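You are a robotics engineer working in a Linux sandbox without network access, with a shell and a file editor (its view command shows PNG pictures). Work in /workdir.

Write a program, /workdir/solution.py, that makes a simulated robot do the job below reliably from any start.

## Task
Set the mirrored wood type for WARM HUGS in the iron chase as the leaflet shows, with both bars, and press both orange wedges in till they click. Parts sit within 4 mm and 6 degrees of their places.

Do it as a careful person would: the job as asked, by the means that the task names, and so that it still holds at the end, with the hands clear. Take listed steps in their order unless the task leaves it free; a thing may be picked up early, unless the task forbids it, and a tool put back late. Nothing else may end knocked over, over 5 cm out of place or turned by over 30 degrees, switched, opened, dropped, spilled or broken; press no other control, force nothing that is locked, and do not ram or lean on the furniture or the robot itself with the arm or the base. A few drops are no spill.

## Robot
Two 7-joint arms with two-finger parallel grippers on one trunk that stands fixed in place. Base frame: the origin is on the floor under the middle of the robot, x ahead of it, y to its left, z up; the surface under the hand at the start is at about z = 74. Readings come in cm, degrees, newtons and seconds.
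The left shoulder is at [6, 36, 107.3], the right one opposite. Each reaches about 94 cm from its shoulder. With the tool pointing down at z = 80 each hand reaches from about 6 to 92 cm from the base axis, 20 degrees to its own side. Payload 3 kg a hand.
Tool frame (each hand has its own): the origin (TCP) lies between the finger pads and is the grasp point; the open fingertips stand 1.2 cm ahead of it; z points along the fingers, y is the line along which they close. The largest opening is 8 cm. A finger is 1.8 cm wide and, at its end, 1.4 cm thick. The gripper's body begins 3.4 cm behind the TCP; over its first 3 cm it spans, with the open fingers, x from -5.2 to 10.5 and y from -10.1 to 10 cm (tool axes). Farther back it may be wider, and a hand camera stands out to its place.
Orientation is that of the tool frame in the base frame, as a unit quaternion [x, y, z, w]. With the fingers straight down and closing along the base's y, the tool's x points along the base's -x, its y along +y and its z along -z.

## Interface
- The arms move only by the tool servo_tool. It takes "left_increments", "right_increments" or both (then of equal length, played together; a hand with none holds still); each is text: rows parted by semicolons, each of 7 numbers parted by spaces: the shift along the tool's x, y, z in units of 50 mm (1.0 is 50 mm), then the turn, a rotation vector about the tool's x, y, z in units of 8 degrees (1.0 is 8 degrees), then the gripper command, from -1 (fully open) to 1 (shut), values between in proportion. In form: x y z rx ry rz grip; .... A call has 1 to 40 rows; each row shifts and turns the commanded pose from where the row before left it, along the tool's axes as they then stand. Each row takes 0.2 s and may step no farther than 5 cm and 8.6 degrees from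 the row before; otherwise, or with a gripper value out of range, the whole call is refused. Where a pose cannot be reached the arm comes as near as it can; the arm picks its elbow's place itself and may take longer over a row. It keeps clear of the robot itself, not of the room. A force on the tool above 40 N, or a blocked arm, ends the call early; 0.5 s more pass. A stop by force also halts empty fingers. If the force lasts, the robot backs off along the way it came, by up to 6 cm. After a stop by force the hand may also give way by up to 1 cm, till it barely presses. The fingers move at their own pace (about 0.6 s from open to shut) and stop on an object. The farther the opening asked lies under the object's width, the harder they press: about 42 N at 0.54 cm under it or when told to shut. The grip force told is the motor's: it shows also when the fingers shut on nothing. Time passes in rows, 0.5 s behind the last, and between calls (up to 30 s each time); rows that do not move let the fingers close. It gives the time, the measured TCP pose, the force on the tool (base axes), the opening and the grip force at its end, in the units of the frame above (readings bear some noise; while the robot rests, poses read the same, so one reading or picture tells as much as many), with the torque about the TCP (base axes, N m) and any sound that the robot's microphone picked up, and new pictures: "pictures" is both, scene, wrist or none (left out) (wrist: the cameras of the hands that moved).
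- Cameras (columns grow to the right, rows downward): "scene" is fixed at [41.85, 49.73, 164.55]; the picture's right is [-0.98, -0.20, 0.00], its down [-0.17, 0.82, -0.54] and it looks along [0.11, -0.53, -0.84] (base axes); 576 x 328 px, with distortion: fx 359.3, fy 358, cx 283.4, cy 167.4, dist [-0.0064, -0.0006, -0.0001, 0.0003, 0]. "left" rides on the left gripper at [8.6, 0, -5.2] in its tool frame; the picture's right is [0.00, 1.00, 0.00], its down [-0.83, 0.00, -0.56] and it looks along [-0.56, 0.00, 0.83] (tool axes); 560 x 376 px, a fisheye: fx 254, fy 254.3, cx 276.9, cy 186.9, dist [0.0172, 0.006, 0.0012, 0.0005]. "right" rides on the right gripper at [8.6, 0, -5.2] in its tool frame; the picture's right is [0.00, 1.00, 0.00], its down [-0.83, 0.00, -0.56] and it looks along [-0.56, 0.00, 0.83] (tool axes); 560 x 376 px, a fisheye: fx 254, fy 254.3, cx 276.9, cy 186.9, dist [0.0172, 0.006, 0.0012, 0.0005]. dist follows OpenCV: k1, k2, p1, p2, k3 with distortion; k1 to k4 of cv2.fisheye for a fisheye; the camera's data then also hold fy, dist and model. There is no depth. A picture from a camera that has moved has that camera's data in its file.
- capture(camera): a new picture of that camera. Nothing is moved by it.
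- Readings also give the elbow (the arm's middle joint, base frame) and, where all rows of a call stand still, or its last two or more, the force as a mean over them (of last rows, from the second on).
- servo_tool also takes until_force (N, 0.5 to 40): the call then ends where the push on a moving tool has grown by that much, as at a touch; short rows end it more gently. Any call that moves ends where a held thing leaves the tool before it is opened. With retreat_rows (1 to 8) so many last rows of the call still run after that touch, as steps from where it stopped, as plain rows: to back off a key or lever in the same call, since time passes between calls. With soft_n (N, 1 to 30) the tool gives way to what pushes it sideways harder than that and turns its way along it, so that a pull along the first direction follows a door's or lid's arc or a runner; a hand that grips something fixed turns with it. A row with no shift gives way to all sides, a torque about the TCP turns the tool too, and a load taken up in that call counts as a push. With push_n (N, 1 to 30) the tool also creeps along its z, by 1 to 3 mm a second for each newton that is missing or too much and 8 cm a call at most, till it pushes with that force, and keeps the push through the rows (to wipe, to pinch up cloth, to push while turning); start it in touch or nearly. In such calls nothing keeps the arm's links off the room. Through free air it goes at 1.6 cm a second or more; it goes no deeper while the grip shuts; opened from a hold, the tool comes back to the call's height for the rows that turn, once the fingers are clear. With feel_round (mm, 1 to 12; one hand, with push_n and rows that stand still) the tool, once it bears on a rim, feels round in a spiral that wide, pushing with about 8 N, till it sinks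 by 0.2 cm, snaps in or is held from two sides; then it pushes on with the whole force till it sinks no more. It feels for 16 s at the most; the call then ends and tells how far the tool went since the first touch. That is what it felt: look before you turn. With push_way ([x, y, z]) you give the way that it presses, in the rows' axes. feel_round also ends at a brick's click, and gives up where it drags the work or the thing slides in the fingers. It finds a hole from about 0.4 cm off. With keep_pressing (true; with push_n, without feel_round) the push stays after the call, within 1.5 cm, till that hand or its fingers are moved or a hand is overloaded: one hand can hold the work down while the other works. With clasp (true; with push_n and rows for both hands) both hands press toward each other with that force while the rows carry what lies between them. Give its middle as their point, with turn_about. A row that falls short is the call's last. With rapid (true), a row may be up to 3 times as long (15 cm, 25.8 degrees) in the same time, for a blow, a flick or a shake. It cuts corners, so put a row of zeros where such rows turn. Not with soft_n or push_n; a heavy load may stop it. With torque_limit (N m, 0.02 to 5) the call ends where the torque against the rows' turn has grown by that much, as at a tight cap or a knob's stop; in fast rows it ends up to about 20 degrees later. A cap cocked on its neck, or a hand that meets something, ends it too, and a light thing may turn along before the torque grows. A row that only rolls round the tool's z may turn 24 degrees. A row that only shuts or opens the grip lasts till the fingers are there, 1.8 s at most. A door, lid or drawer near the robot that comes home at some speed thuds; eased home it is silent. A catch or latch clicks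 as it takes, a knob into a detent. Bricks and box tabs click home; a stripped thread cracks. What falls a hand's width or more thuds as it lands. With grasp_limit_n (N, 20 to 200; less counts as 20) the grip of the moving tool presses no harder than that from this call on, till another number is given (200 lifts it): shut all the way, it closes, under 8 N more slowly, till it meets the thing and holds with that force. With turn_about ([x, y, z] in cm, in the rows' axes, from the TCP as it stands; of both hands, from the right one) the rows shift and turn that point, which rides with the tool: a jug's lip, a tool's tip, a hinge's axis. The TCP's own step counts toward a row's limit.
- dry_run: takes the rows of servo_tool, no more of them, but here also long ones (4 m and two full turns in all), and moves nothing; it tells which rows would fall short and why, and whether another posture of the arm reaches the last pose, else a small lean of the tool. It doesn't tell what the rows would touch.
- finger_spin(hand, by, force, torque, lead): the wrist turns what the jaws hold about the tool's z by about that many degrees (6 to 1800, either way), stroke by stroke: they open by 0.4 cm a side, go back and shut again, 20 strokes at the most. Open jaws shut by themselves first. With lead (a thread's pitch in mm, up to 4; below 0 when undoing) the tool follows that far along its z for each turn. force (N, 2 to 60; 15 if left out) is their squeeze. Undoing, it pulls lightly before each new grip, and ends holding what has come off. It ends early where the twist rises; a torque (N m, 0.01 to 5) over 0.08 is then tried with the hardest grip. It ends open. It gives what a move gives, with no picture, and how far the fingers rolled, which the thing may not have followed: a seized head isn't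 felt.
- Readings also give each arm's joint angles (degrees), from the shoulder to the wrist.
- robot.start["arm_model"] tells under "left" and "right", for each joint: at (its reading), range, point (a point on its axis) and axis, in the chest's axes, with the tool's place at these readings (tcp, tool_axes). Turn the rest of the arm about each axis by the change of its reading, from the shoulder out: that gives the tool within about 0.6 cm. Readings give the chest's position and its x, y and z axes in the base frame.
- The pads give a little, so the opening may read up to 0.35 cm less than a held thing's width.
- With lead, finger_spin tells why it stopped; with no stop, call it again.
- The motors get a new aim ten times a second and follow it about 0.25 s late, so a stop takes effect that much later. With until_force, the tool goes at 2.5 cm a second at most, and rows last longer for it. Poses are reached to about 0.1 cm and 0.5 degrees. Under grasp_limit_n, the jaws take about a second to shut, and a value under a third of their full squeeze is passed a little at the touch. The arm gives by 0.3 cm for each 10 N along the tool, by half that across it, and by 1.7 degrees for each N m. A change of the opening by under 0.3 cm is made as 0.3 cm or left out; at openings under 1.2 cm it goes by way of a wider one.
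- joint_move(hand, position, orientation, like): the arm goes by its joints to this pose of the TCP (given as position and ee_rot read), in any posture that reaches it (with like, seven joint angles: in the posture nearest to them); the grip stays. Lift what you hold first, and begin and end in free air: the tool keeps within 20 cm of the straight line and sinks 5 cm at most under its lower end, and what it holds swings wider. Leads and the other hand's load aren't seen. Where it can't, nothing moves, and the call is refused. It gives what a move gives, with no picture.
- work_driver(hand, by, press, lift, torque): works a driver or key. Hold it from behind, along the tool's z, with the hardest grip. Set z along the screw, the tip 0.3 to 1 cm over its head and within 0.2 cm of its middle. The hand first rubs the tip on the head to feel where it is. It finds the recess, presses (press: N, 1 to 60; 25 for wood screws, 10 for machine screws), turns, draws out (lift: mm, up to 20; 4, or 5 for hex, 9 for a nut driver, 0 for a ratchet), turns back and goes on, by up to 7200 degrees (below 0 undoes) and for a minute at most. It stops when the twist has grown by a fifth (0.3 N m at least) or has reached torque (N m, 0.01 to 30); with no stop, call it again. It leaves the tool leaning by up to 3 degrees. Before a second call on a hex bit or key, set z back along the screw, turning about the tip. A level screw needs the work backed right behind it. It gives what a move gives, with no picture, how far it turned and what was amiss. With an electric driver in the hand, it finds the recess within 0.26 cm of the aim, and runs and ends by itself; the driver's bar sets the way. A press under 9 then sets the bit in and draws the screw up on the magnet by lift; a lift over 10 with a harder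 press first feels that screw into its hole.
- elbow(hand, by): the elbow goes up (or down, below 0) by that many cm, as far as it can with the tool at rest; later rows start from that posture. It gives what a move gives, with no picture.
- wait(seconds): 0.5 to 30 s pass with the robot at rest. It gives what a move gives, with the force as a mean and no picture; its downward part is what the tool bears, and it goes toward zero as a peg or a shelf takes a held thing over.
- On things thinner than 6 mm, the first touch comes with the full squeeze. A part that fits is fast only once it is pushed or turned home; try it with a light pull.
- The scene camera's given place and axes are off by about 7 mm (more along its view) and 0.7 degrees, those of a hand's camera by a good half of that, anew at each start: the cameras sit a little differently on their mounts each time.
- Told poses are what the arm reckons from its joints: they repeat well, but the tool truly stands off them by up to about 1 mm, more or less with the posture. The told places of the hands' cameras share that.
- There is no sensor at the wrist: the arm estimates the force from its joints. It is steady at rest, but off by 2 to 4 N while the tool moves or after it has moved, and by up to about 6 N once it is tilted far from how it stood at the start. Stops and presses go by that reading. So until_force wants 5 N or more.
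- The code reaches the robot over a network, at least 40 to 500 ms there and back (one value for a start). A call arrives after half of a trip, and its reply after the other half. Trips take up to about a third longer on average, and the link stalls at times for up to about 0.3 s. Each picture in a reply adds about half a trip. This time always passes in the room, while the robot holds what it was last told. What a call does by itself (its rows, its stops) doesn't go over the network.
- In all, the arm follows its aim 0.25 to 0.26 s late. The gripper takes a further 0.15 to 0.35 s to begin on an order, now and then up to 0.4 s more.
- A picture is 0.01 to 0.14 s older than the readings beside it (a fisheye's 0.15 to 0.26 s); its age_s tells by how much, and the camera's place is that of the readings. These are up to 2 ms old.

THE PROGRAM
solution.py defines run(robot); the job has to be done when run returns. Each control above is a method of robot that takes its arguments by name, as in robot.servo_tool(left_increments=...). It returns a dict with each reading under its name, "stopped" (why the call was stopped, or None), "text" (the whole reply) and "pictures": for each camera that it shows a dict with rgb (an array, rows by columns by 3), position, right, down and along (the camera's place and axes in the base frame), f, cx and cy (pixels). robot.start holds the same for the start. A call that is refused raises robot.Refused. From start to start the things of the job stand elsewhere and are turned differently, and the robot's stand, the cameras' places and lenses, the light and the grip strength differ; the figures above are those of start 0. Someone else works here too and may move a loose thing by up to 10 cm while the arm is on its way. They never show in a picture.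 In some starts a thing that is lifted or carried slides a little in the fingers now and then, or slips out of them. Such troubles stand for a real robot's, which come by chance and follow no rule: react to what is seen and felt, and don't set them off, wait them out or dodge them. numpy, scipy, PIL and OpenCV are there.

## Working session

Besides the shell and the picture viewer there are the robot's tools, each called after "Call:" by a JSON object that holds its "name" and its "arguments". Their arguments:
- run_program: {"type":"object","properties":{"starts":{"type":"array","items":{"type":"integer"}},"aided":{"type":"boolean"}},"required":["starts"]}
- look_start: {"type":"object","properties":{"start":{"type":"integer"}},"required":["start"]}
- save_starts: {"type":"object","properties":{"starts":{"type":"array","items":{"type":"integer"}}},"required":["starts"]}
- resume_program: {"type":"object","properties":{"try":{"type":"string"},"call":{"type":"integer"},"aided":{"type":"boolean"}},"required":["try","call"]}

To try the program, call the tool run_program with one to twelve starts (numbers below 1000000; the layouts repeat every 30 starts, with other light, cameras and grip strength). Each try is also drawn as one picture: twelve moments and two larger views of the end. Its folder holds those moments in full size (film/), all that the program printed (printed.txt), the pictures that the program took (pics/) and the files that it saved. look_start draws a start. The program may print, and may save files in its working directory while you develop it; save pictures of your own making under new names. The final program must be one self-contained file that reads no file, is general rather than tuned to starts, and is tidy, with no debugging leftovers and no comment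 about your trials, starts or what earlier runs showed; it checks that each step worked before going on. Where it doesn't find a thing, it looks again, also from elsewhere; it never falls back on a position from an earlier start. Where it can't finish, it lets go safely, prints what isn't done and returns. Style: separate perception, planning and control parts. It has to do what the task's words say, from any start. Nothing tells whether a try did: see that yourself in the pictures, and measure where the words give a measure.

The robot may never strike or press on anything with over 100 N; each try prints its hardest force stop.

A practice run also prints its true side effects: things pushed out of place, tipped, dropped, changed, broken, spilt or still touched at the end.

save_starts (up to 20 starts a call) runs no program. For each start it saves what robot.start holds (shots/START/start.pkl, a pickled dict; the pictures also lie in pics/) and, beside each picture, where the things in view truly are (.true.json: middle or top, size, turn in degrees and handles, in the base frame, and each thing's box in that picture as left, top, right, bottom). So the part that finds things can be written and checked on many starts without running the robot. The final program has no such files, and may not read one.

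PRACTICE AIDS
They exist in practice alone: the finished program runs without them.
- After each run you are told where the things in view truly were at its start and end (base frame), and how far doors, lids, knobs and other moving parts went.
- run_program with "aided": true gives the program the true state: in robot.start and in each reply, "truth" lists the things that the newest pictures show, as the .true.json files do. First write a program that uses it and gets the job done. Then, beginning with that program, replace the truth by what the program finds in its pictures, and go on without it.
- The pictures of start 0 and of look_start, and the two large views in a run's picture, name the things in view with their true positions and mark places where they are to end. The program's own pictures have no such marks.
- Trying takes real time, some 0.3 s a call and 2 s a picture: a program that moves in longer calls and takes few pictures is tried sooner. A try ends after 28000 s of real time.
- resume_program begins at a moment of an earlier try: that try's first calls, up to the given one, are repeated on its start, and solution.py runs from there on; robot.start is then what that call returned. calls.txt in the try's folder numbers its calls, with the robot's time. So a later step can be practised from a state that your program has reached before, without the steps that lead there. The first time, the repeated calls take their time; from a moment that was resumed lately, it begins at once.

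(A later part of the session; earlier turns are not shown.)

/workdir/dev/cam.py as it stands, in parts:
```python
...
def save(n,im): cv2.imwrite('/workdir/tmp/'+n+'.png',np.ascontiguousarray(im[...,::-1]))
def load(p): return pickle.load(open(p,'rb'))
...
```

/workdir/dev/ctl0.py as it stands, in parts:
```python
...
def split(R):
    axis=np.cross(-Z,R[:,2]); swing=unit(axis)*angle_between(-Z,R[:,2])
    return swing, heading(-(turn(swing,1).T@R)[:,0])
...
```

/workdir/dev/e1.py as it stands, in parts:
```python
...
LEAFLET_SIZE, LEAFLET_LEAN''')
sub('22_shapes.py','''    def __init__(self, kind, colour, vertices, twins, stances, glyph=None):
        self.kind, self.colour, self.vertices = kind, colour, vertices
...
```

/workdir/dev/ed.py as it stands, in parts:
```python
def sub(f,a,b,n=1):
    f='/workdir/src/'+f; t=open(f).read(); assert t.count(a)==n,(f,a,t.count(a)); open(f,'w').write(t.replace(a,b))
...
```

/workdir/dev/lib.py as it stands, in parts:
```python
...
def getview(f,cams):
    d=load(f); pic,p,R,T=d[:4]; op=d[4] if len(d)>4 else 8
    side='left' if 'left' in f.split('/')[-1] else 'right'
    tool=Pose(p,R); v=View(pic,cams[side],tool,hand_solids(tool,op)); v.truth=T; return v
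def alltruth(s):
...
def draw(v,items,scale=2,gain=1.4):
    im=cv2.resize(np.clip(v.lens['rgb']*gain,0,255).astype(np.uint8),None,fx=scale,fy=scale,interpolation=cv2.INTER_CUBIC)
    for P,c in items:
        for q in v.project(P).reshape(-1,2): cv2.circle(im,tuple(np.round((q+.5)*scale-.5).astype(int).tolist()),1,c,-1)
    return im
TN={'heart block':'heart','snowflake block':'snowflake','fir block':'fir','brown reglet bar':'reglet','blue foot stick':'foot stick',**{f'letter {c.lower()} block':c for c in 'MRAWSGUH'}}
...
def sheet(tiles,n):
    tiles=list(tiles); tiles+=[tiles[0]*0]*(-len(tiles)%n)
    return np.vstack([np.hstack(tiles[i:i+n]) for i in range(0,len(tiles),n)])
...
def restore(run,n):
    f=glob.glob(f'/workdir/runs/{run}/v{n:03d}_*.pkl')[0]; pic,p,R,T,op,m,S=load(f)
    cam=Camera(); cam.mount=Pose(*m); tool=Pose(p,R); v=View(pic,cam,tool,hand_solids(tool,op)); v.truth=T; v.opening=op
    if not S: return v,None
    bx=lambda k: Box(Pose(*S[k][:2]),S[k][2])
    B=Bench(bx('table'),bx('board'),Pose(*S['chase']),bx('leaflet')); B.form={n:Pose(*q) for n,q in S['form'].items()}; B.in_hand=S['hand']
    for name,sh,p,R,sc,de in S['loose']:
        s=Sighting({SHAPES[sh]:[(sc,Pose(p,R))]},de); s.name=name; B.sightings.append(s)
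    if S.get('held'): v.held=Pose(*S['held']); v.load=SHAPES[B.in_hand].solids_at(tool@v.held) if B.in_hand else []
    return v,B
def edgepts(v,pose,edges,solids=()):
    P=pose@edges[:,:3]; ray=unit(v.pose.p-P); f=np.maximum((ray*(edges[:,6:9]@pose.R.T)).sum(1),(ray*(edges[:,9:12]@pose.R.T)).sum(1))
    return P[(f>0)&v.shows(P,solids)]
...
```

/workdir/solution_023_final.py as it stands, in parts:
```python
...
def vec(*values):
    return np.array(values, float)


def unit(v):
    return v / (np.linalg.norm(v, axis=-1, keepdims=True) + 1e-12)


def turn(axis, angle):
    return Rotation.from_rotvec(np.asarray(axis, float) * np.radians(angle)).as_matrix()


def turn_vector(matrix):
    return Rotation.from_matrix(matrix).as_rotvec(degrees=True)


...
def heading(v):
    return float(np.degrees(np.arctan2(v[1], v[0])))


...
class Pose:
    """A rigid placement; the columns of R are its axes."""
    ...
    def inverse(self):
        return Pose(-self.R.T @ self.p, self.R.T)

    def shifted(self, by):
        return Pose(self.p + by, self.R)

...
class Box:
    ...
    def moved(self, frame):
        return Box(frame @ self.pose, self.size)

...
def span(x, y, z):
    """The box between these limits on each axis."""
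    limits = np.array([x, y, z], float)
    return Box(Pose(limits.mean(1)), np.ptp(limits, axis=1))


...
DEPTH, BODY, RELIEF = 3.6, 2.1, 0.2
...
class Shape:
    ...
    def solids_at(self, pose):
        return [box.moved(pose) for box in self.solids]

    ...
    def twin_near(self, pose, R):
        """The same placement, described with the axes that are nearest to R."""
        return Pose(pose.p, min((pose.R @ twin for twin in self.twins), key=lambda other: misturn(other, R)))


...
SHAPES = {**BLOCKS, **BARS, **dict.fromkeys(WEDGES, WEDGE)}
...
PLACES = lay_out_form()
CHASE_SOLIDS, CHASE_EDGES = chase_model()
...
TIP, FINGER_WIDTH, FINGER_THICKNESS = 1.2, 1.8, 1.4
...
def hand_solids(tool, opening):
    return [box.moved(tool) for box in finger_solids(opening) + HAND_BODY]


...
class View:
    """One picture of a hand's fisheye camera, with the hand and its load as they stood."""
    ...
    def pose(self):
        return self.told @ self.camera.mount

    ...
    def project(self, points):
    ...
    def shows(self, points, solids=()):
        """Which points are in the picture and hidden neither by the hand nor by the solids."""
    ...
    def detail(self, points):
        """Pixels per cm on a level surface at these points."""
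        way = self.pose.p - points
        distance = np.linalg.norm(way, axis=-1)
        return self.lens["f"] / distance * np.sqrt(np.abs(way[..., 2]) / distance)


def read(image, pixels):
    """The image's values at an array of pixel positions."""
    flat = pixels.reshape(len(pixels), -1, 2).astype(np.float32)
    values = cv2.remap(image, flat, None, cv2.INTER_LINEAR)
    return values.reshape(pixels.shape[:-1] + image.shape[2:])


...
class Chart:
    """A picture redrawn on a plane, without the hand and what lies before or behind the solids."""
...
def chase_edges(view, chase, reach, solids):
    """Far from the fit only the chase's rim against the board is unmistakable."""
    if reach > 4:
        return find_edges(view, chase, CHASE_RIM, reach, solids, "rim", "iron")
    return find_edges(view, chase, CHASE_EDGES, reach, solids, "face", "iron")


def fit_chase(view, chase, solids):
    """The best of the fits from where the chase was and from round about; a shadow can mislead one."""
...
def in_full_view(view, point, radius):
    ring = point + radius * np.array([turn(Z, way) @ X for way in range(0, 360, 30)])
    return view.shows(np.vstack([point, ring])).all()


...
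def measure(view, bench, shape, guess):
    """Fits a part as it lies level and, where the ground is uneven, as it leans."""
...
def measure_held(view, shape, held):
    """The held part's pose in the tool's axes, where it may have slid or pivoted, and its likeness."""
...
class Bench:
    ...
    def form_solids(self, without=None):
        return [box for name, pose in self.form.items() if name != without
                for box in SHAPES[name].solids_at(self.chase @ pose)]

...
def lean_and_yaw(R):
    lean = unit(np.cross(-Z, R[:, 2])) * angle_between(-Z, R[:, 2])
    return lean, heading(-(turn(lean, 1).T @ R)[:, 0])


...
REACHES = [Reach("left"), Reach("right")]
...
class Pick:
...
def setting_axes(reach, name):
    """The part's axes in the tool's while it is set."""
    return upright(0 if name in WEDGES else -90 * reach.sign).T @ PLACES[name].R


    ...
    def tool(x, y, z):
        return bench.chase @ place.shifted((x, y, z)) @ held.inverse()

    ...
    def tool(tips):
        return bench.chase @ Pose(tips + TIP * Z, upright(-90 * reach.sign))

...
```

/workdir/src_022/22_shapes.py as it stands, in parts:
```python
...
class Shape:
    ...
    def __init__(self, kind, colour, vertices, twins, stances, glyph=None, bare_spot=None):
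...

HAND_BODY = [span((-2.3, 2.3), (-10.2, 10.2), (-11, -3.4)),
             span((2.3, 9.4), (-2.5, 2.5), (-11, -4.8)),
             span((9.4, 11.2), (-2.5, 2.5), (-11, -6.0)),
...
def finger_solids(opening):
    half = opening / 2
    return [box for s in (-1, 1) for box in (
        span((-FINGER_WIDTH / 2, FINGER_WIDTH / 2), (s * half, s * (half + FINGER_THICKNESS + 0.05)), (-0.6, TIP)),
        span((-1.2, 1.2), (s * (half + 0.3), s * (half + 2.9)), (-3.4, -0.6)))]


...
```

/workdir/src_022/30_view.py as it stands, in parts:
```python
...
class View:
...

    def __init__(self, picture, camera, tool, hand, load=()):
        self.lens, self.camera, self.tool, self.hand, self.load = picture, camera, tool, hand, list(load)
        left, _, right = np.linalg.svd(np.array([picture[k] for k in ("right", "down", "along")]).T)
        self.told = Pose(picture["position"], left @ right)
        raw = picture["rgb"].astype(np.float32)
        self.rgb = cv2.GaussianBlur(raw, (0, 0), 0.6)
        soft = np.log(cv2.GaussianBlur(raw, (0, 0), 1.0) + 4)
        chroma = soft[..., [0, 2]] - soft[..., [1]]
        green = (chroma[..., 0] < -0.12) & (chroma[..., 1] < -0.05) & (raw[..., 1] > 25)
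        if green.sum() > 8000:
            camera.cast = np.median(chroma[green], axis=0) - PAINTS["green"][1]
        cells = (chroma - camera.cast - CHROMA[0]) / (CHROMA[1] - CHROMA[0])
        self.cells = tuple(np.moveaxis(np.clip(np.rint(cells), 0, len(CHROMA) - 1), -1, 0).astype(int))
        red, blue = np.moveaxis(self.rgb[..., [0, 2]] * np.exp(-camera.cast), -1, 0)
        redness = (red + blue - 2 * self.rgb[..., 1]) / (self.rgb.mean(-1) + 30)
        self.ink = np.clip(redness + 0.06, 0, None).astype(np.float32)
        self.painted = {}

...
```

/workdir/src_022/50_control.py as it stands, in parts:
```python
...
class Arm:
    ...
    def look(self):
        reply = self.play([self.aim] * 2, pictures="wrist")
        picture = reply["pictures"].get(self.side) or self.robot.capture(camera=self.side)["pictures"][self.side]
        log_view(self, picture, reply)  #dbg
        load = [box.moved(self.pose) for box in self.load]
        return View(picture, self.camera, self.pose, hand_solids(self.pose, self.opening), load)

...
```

View /workdir/tmp/a.png

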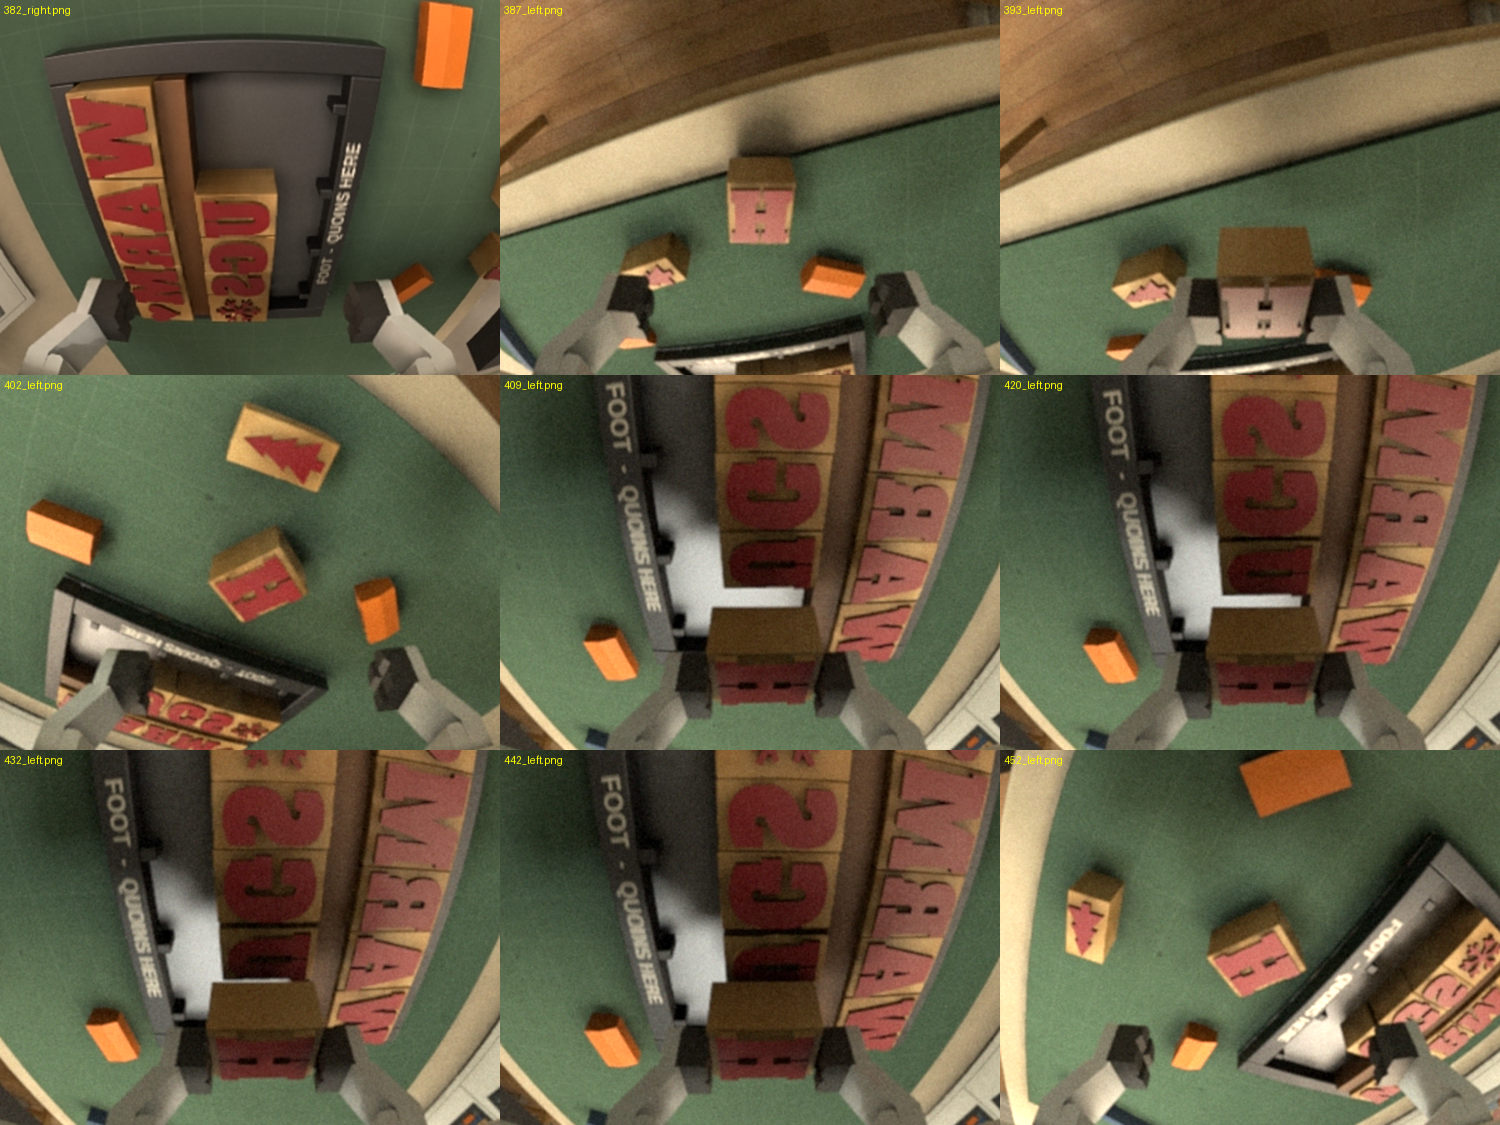

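```bash
cd /workdir && cat > dev/t_s99.py <<'E'
exec(open('/workdir/dev/lib.py').read())
run='025_start99'
S=vec(68.6,-23.6,76.9)
tiles=[]
for n in list(range(15,28))+list(range(46,75)):
    v,_=restore(run,n)
    side=glob.glob(f'runs/{run}/v{n:03d}*')[0][-9:-4]
    print(n,side,v.tool.p,round(lean_and_yaw(v.tool.R)[1]),'detail %.1f'%v.detail(S),v.project(S),v.shows(S[None]),in_full_view(v,S,2.3))
    if n in range(19,23) or n in (50,52): tiles.append(draw(v,[(S,(0,255,255))],1))
save('a',sheet(tiles,3))
E
python dev/t_s99.py
```

```text
15 right [60.26  7.87 93.05] 90 detail 6.4 [ 174.73 -187.66] [False] False
16 right [60.31  7.9  86.02] 165 detail 5.2 [595.67  23.32] [False] False
17 right [67.19  9.8  85.11] 90 detail 6.2 [ 249.81 -302.25] [False] False
18 right [60.24  7.89 81.58] 90 detail 5.9 [ 103.12 -312.38] [False] False
19 right [42.16 -4.14 93.01] 1 detail 3.8 [158.27 289.17] [False] False
20 right [ 42.44 -26.18  93.06] 1 detail 4.4 [288.84 295.67] [False] False
21 right [ 64.46 -29.9   93.98] 1 detail 8.5 [332.84 173.76] [False] False
22 right [64.1  -5.89 94.97] 1 detail 6.6 [127.06 171.33] [False] False
23 _left [41.9  19.81 92.95] 1 detail 2.6 [ 64.41 271.59] [ True] True
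24 _left [41.59 41.8  93.03] 1 detail 1.7 [ 10.14 257.44] [False] False
25 _left [63.59 46.1  93.97] 1 detail 1.9 [-42.55 179.96] [False] False
26 _left [63.85 22.18 94.96] 1 detail 3.2 [  8.56 174.07] [False] False
27 _left [71.78 25.07 82.12] -54 detail 2.0 [117.25 357.1 ] [False] False
46 _left [58.19 36.19 82.02] 54 detail 2.0 [-139.37 -133.27] [False] False
47 _left [58.92 13.81 80.88] -90 detail 2.3 [338.74 381.68] [False] False
48 _left [59.24 14.12 82.46] -90 detail 2.5 [333.58 371.31] [False] False
49 _left [63.78 21.75 94.91] 0 detail 3.2 [ 11.27 176.36] [ True] False
50 right [63.78 -6.24 94.97] 0 detail 6.6 [129.92 174.77] [False] False
51 _left [41.68 19.76 92.95] 0 detail 2.5 [ 67.66 273.94] [ True] True
52 right [41.77 -4.27 92.77] 0 detail 3.7 [161.21 291.89] [False] False
53 _left [63.79 45.72 93.85] 0 detail 1.9 [-39.98 180.24] [False] False
54 _left [41.69 41.71 92.86] 0 detail 1.7 [ 12.51 257.85] [False] False
55 right [ 63.78 -30.31  93.84] 0 detail 8.4 [337.59 179.82] [False] False
56 right [ 41.86 -26.26  92.8 ] 0 detail 4.3 [292.2  298.98] [False] False
57 _left [59.28 25.84 92.65] 0 detail 2.8 [  4.32 206.4 ] [False] False
58 right [59.33 -2.23 92.97] 0 detail 5.5 [109.66 212.58] [False] False
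59 _left [37.41 23.77 90.9 ] 0 detail 2.2 [ 61.4  290.27] [ True] True
60 right [37.59 -0.14 90.91] 0 detail 3.1 [146.55 311.09] [False] False
61 _left [59.38 49.74 91.79] 0 detail 1.7 [-42.49 204.48] [False] False
62 _left [37.38 45.95 90.93] 0 detail 1.5 [ 10.28 275.17] [False] False
63 right [ 59.3  -26.16  91.73] 0 detail 7.8 [297.35 225.74] [False] False
64 right [ 37.36 -22.23  91.  ] 0 detail 3.7 [266.5  322.06] [False] False
65 _left [64.25 15.8  90.96] 0 detail 3.7 [ 12.54 186.65] [ True] False
66 right [ 64.17 -12.17  90.69] 0 detail 8.2 [161.29 191.99] [False] False
67 _left [42.2  13.7  88.91] 0 detail 2.7 [ 77.76 292.92] [ True] True
68 right [ 42.   -10.27  88.95] 0 detail 3.9 [187.14 314.54] [False] False
69 _left [64.18 39.74 89.93] 0 detail 2.0 [-45.5  189.18] [False] False
70 _left [42.12 35.75 88.83] 0 detail 1.8 [ 14.18 273.16] [False] False
71 right [ 64.17 -36.18  89.82] 0 detail 8.1 [400.51 198.55] [False] False
72 right [ 42.21 -32.4   88.92] 0 detail 4.1 [331.04 317.35] [False] False
73 _left [67.54 26.41 94.95] 0 detail 3.0 [ -9.61 156.77] [False] False
74 right [67.51 -1.59 94.71] 0 detail 6.2 [ 92.11 150.31] [False] False
```

View /workdir/tmp/a.png

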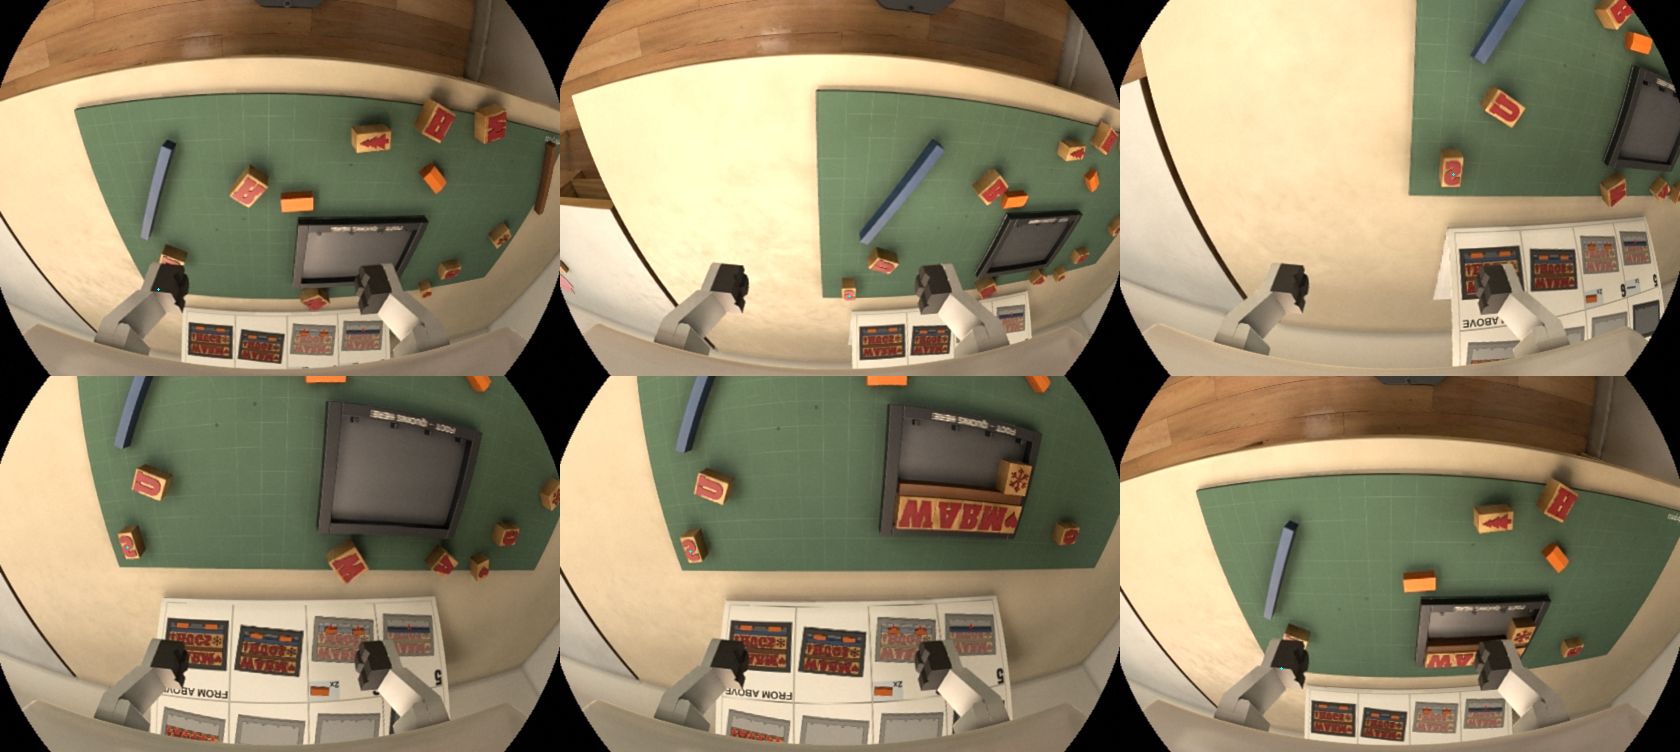

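```bash
cd /workdir && cat >> dev/lib.py <<'E'

import json
from PIL import Image
def plain(run,name,cam,op,ref):
    """A view from a final build's picture; ref is a debug view of the same camera and start."""
    f=glob.glob(f'/workdir/runs/{run}/pics/{name}_*.png')[0]; pic=json.load(open(f[:-4]+'.json')); pic['rgb']=np.array(Image.open(f).convert('RGB'))
    l,_,r=np.linalg.svd(np.array([pic[k] for k in ('right','down','along')]).T)
    tool=Pose(pic['position'],l@r)@(ref.tool.inverse()@ref.told).inverse()
    return make_view(pic,cam,tool,op)
def make_view(pic,cam,tool,op):
    return View(pic,cam,tool,op) if 'PALM' in globals() else View(pic,cam,tool,hand_solids(tool,op))
E
sed -i 's/v=View(pic,cam,tool,hand_solids(tool,op)); v.truth=T; v.opening=op/v=make_view(pic,cam,tool,op); v.truth=T; v.opening=op/; s/v=View(pic,cams\[side\],tool,hand_solids(tool,op))/v=make_view(pic,cams[side],tool,op)/' dev/lib.py
cat > dev/t_s99b.py <<'E'
exec(open('/workdir/dev/lib.py').read())
ref,B=restore('025_start99',49); refR,_=restore('025_start99',50)
for n in ('S','G','U'): B.form[n]=PLACES[n]
H=SHAPES['H']; tiles=[]
for n in (409,420,432,442,459,470):
    v=plain('024_start99',n,ref.camera,3.55,ref)
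    held=Pose((0,0,BODY/2-0.65+TIP),setting_axes(REACHES[0],'H'))
    sc,h=measure_held(v,H,held); v.load=H.solids_at(v.tool@h)
    ch,sup=fit_chase(v,B.chase,B.form_solids()+v.load)
    print(n,'tool',v.tool.p,'hold %.2f'%sc,h.p-held.p,turn_vector(h.R@held.R.T),'chase',ch.p,round(heading(ch.R[:,0]),2),round(sup,2))
    tiles.append(draw(v,[(edgepts(v,v.tool@h,H.edges),(0,255,0)),((v.tool@h)@H.outline[:,:3],(0,255,255)),(ch@CHASE_EDGES[:,:3],(255,255,0))],2)[80:680,280:880])
save('a',sheet(tiles,3))
E
python dev/t_s99b.py
```

```text
409 tool [59.08  3.95 80.89] hold 0.89 [-0.01  0.05 -0.04] [ 0.17  0.1  -0.06] chase [60.47  8.04 74.89] 0.13 0.9
420 tool [59.13  4.18 80.86] hold 0.86 [ 0.01  0.05 -0.06] [ 0.06  0.99 -0.06] chase [60.44  7.96 74.89] 0.16 0.9
432 tool [59.18  4.64 80.87] hold 0.88 [-0.01  0.05 -0.05] [ 0.02  0.72 -0.07] chase [60.49  7.95 74.89] 0.18 0.89
442 tool [58.95  4.51 80.28] hold 0.85 [ 0.01  0.05 -0.06] [ 0.07  0.93 -0.06] chase [60.46  8.03 74.9 ] 0.17 0.91
459 tool [59.24  4.67 80.95] hold 0.84 [0.02 0.05 0.04] [ 0.09  0.88 -0.04] chase [60.5   8.16 74.9 ] -0.4 0.91
470 tool [59.12  4.73 80.94] hold 0.85 [0.06 0.05 0.01] [ 0.03  1.49 -0.02] chase [60.47  8.06 74.9 ] 0.11 0.91
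```

View /workdir/tmp/a.png

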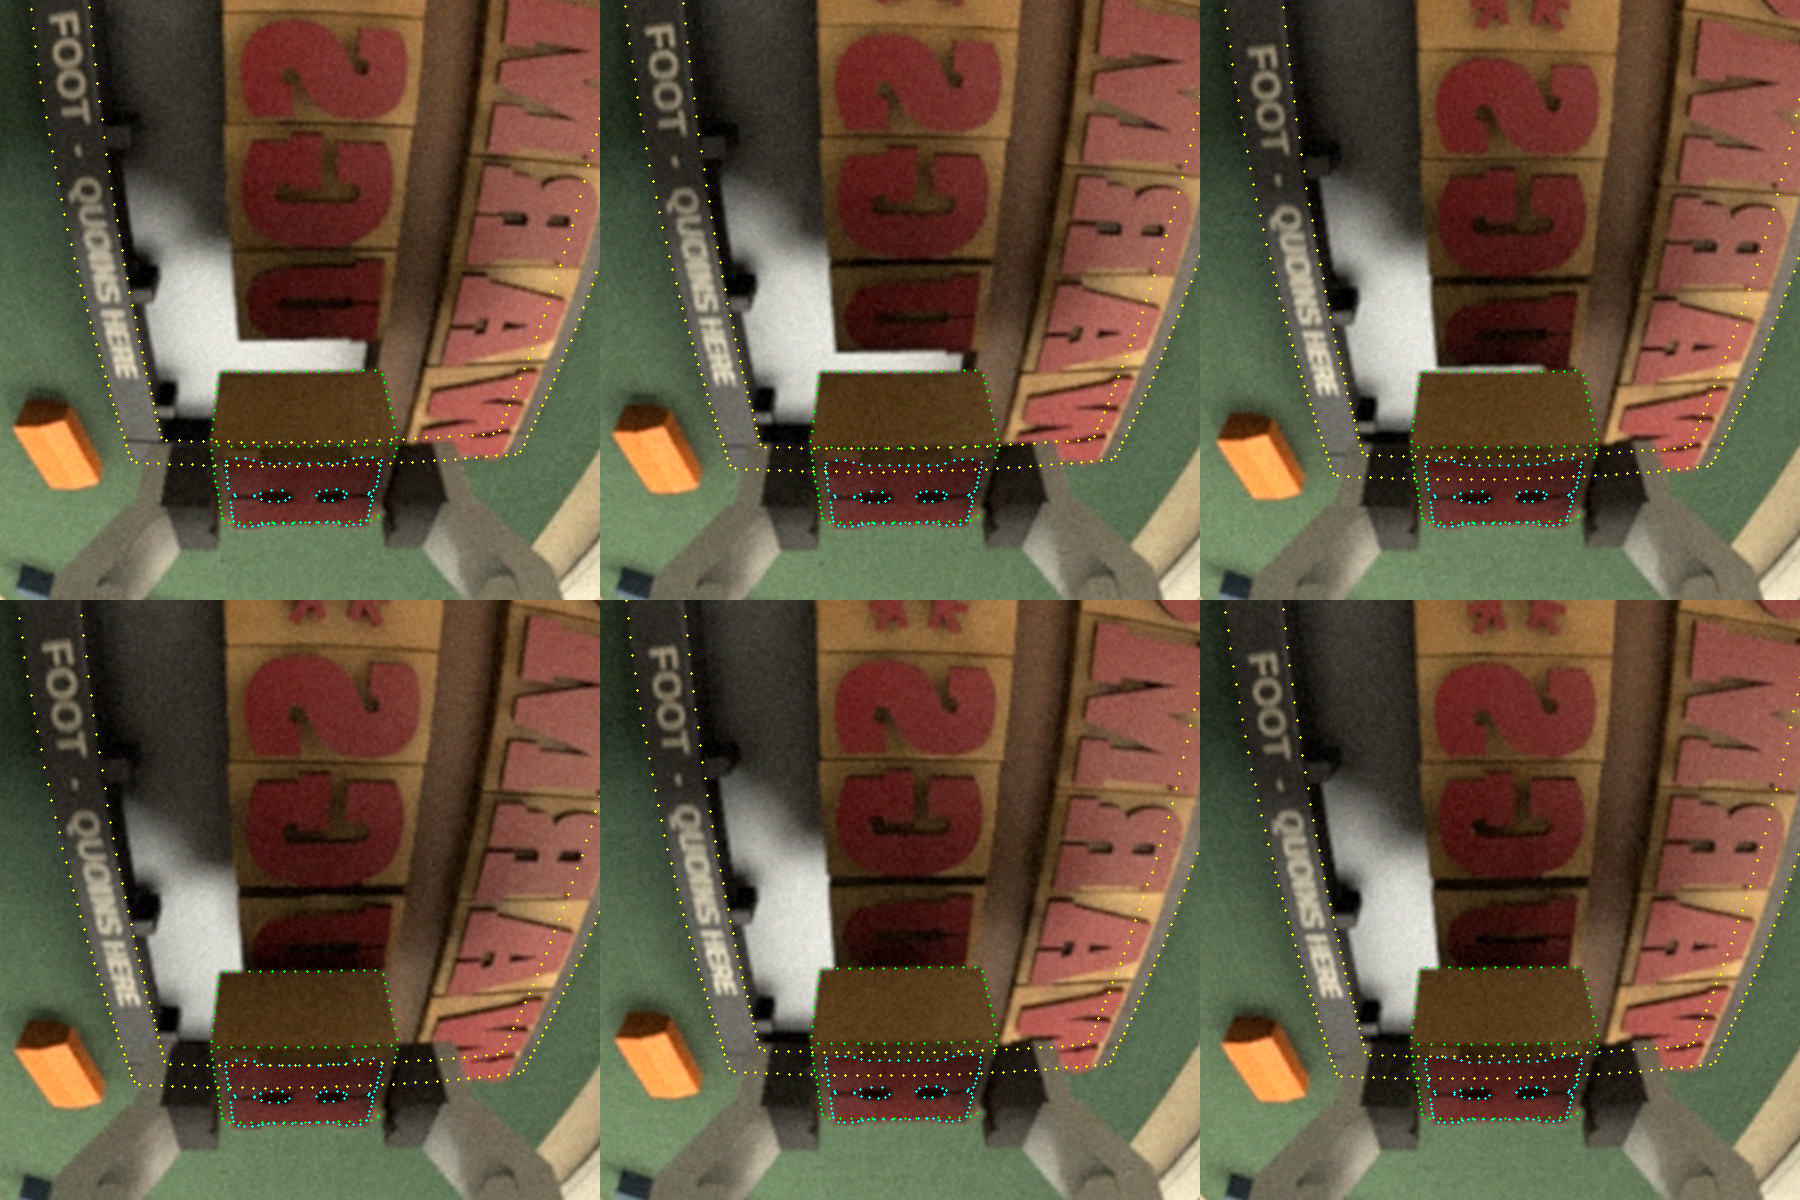

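```bash
cd /workdir && cat dev/t_chase.py; cat dev/ed.py; ls runs | wc -l; ls runs/02[125]*/v*.pkl | wc -l; nproc; grep -h " chase " runs/02[125]*/log.txt | sed 's/[][]/ /g' | awk '{ax=$3<0?-$3:$3; ay=$4<0?-$4:$4; n++; if(ax>0.2)bx++; if(ay>0.2)by++; if(ay>0.3)cy++} END{print n,bx,by,cy}'
```

```text
exec(open('/workdir/dev/lib.py').read())
for run,true in (('012_start3',(65.3,3.0)),('012_start9',(60.3,8.0))):
    L=open(f'runs/{run}/log.txt').read().split('\n'); ns=[]; n=0
    for l in L:
        if ' view ' in l: n=int(l.split()[2])
        if ' chase ' in l: ns.append(n)
    c0=None
    for n in ns:
        v,B=restore(run,n); c0=c0 or B.chase; hid=B.form_solids()
        if B.in_hand:
            t=[t for t in v.truth if t['name']==TRUE_NAMES[B.in_hand]][0]; hid+=[Box(Pose(t['centre'],turn(Z,t['yaw'])),t['size'])]
        out=''
        for d,reaches in (((0,0),(4,3,2,2)),((0,0),(10,6,4,3,2,2)),((0,.3),(4,3,2,2)),((0,-.3),(4,3,2,2)),((0,.3),(8,6,4,3,2,2)),((0,-.3),(8,6,4,3,2,2))):
            prior=Prior(c0,(0.3,0.3,0.03),(0.1,0.1,2))
            g=(lambda pose,reach:[find_edges(v,pose,CHASE_EDGES,reach,hid,'face',CHASE_PAINTS)]) if reaches[0]==8 else (lambda pose,reach:[chase_edges(v,pose,reach,hid)])
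            c,s=fit(g,prior,reaches,c0.shifted(vec(*d,0)))
            out+=' | %5.2f %5.2f %5.2f s%.2f'%(*(c.p[:2]-true),heading(c.R[:,0]),s)
        print(n,out)
def sub(f,a,b,n=1):
    f='/workdir/src/'+f; t=open(f).read(); assert t.count(a)==n,(f,a,t.count(a)); open(f,'w').write(t.replace(a,b))
def between(f,a,b,new):
    f='/workdir/src/'+f; t=open(f).read(); assert t.count(a)==1,(f,a,t.count(a)); i=t.index(a); j=t.index(b,i+len(a)) if b else len(t); open(f,'w').write(t[:i]+new+t[j:])
124
2714
2
873 2  
```

```bash
cd /workdir && cat > dev/t_s99c.py <<'E'
exec(open('/workdir/dev/lib.py').read())
ref,B=restore('025_start99',49); refR,_=restore('025_start99',50)
for n in ('S','G','U'): B.form[n]=PLACES[n]
H=SHAPES['H']
true=Pose((60.45,8.0,74.9))
for n in (409,420,432):
    v=plain('024_start99',n,ref.camera,3.55,ref)
    held=Pose((0,0,BODY/2-0.65+TIP),setting_axes(REACHES[0],'H')); v.load=H.solids_at(v.tool@held); hid=B.form_solids()+v.load
    e=chase_edges(v,true,2,hid); print(n,'points',len(e.points),'across y',(np.abs(unit(e.slopes[:,:2])[:,1])>0.7).sum())
    for dy in (-0.3,0,0.15,0.35,0.6,1.0):
        ch,sup=fit_chase(v,true.shifted(dy*Y),hid); print('   from %.2f'%dy,ch.p-true.p,round(sup,2))
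v=plain('024_start99',382,refR.camera,8,refR); print('right eye',v.tool.inverse()@v.pose.p)
for dz in (0,0.15):
    v.camera.mount=v.camera.mount.shifted(dz*Z); ch,sup=fit_chase(v,true,B.form_solids()); e=chase_edges(v,true,2,B.form_solids()); print(dz,ch.p-true.p,sup,len(e.points))
E
python dev/t_s99c.py
```

```text
409 points 121 across y 4
   from -0.30 [ 0.02 -0.01 -0.01] 0.91
   from 0.00 [ 0.02  0.02 -0.01] 0.91
   from 0.15 [ 0.02  0.04 -0.01] 0.91
   from 0.35 [ 0.02  0.05 -0.01] 0.9
   from 0.60 [ 0.02  0.6  -0.01] 0.91
   from 1.00 [ 0.02  1.13 -0.01] 0.91
420 points 121 across y 4
   from -0.30 [-0.01 -0.1  -0.01] 0.89
   from 0.00 [-0.01 -0.05 -0.01] 0.91
   from 0.15 [-0.01 -0.03 -0.01] 0.91
   from 0.35 [-0.01  0.49 -0.01] 0.91
   from 0.60 [-0.01  0.68 -0.01] 0.9
   from 1.00 [-0.01  1.14 -0.01] 0.91
432 points 126 across y 6
   from -0.30 [ 0.04 -0.08 -0.01] 0.9
   from 0.00 [ 0.04 -0.06 -0.01] 0.9
   from 0.15 [ 0.04 -0.06 -0.01] 0.9
   from 0.35 [ 0.04 -0.02 -0.01] 0.88
   from 0.60 [ 0.04  0.67 -0.02] 0.89
   from 1.00 [ 0.04  1.11 -0.02] 0.91
right eye [ 9.48  0.19 -5.61]
0 [0. 0. 0.] 0.0 0
0.15 [0. 0. 0.] 0.0 0
```

```bash
cd /workdir && python - <<'E'
exec(open('dev/ed.py').read())
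sub('22_shapes.py','''HAND_BODY = [span((-2.3, 2.3), (-10.2, 10.2), (-11, -3.4)),
''','''PALM = span((-2.3, 2.3), (-10.2, 10.2), (-11, -3.4))
HAND_BODY = [PALM,
''')
sub('30_view.py','''    def __init__(self, picture, camera, tool, hand, load=()):
        self.lens, self.camera, self.tool, self.hand, self.load = picture, camera, tool, hand, list(load)
''','''    def __init__(self, picture, camera, tool, opening, load=()):
        self.lens, self.camera, self.tool = picture, camera, tool
        self.hand = [box.moved(tool) for box in finger_solids(opening) + [PALM]]
        self.load = [box.moved(tool) for box in load]
''')
sub('50_control.py','''        load = [box.moved(self.pose) for box in self.load]
''','')
sub('50_control.py','View(picture, self.camera, self.pose, hand_solids(self.pose, self.opening), load)','View(picture, self.camera, self.pose, self.opening, self.load)')
E
cat dev/t_sym5.py; ls -d runs/*/ | wc -l; for r in 012 013 014 015 016 017 018 019 020 021 022 025; do echo $r $(ls runs/${r}_*/v*.pkl 2>/dev/null | wc -l); done
```

```text
exec(open('/workdir/dev/lib.py').read())
from multiprocessing import Pool
data=pickle.load(open('/workdir/tmp/sym.pkl','rb'))
def f(a):
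    name,(run,n,p,yaw)=a
    v,B=restore(run,n); B.notice(v,sought=name); s=B.sighting(name)
    if not s: return name,run,n,None
    g=s.guesses[SHAPES[name]][0][1]
    return name,run,n,abs(wrap(heading(g.R[:,0])-yaw))<90
with Pool(4) as P: R=P.map(f,[(k,x) for k in ('H','snowflake') for x in data[k]])
for k in ('H','snowflake'): print(k,np.mean([r[3]==True for r in R if r[0]==k]),[r[1:] for r in R if r[0]==k and r[3]!=True])
124
012 0
013 0
014 0
015 0
016 790
017 1119
018 712
019 1039
020 801
021 1097
022 1141
025 476
```

```bash
cd /workdir && cat > dev/t_h1.py <<'E'
exec(open('/workdir/dev/lib.py').read())
from multiprocessing import Pool
import re
jobs=[]
for log in sorted(glob.glob('runs/0*/log.txt')):
    run=log.split('/')[1]; n=0
    if not glob.glob(f'runs/{run}/v001*'): continue
    for l in open(log):
        w=l.split()
        if len(w)>2 and w[1]=='view': n=int(w[2])
        if len(w)>3 and w[1] in('SIGHT','HOLD','SET') and w[2] in('H','snowflake') and w[3]!='none': jobs.append((run,n,w[1],w[2]))
jobs=list(dict.fromkeys(jobs))
def f(j):
    run,n,kind,name=j
    v,B=restore(run,n); t=[t for t in v.truth or [] if t['name']==TN_[name]]
    if not t or t[0]['tilt']>8: return None
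    t=t[0]; sh=SHAPES[name]; guess=Pose(np.array(t['centre'])-0.15*Z,turn(Z,t['yaw']))
    if kind=='HOLD':
        sc,h=measure_held(v,sh,sh.twin_near(v.held,v.tool.R.T@guess.R)); pose=v.tool@h
    else:
        B.form.pop(name,None); sc,pose=measure(v,B,sh,guess)
    ch=Chart(v,pose@Pose((0,0,BODY/2+RELIEF)),2.0,40)
    eye=pose.inverse()@v.pose.p
    return dict(j=j,sc=sc,eye=eye,rgb=ch(v.rgb) if False else read(v.rgb,ch.pixels),ink=read(v.ink,ch.pixels),open=ch.open,cast=v.camera.cast)
TN_={v:k for k,v in TN.items()}
with Pool(2) as P: R=[r for r in P.map(f,jobs) if r]
pickle.dump(R,open('tmp/h.pkl','wb')); print(len(jobs),len(R))
E
time OMP_NUM_THREADS=1 python dev/t_h1.py && cat > dev/t_h2.py <<'E'
exec(open('/workdir/dev/lib.py').read())
R=pickle.load(open('tmp/h.pkl','rb'))
tiles=[]
up=lambda im: cv2.resize(np.ascontiguousarray(np.swapaxes(im,0,1)[::-1]),None,fx=2,fy=2,interpolation=cv2.INTER_CUBIC)
for name in ('H','snowflake'):
    G=[r for r in R if r['j'][3]==name and r['j'][2]=='SIGHT' and r['sc']>0.8]
    m=np.mean([r['ink']/np.percentile(r['ink'],90) for r in G],0); c=np.mean([r['rgb']/r['rgb'].mean()*90 for r in G],0)
    d=m-m[::-1,::-1]; print(name,len(G),np.abs(d).max())
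    g=lambda a: np.repeat(np.clip(a,0,255).astype(np.uint8)[...,None],3,2)
    e=c.mean(-1); e=e-e[::-1,::-1]
    tiles+=[up(np.clip(c,0,255).astype(np.uint8)),up(g(m*220)),up(g(128+d*400)),up(g(128+e*5))]
save('a',sheet(tiles,4))
E
python dev/t_h2.py
```

```text
785 750
H 61 0.16945949
snowflake 69 0.5538963
real	0m33.977s
user	0m59.405s
sys	0m1.944s
```

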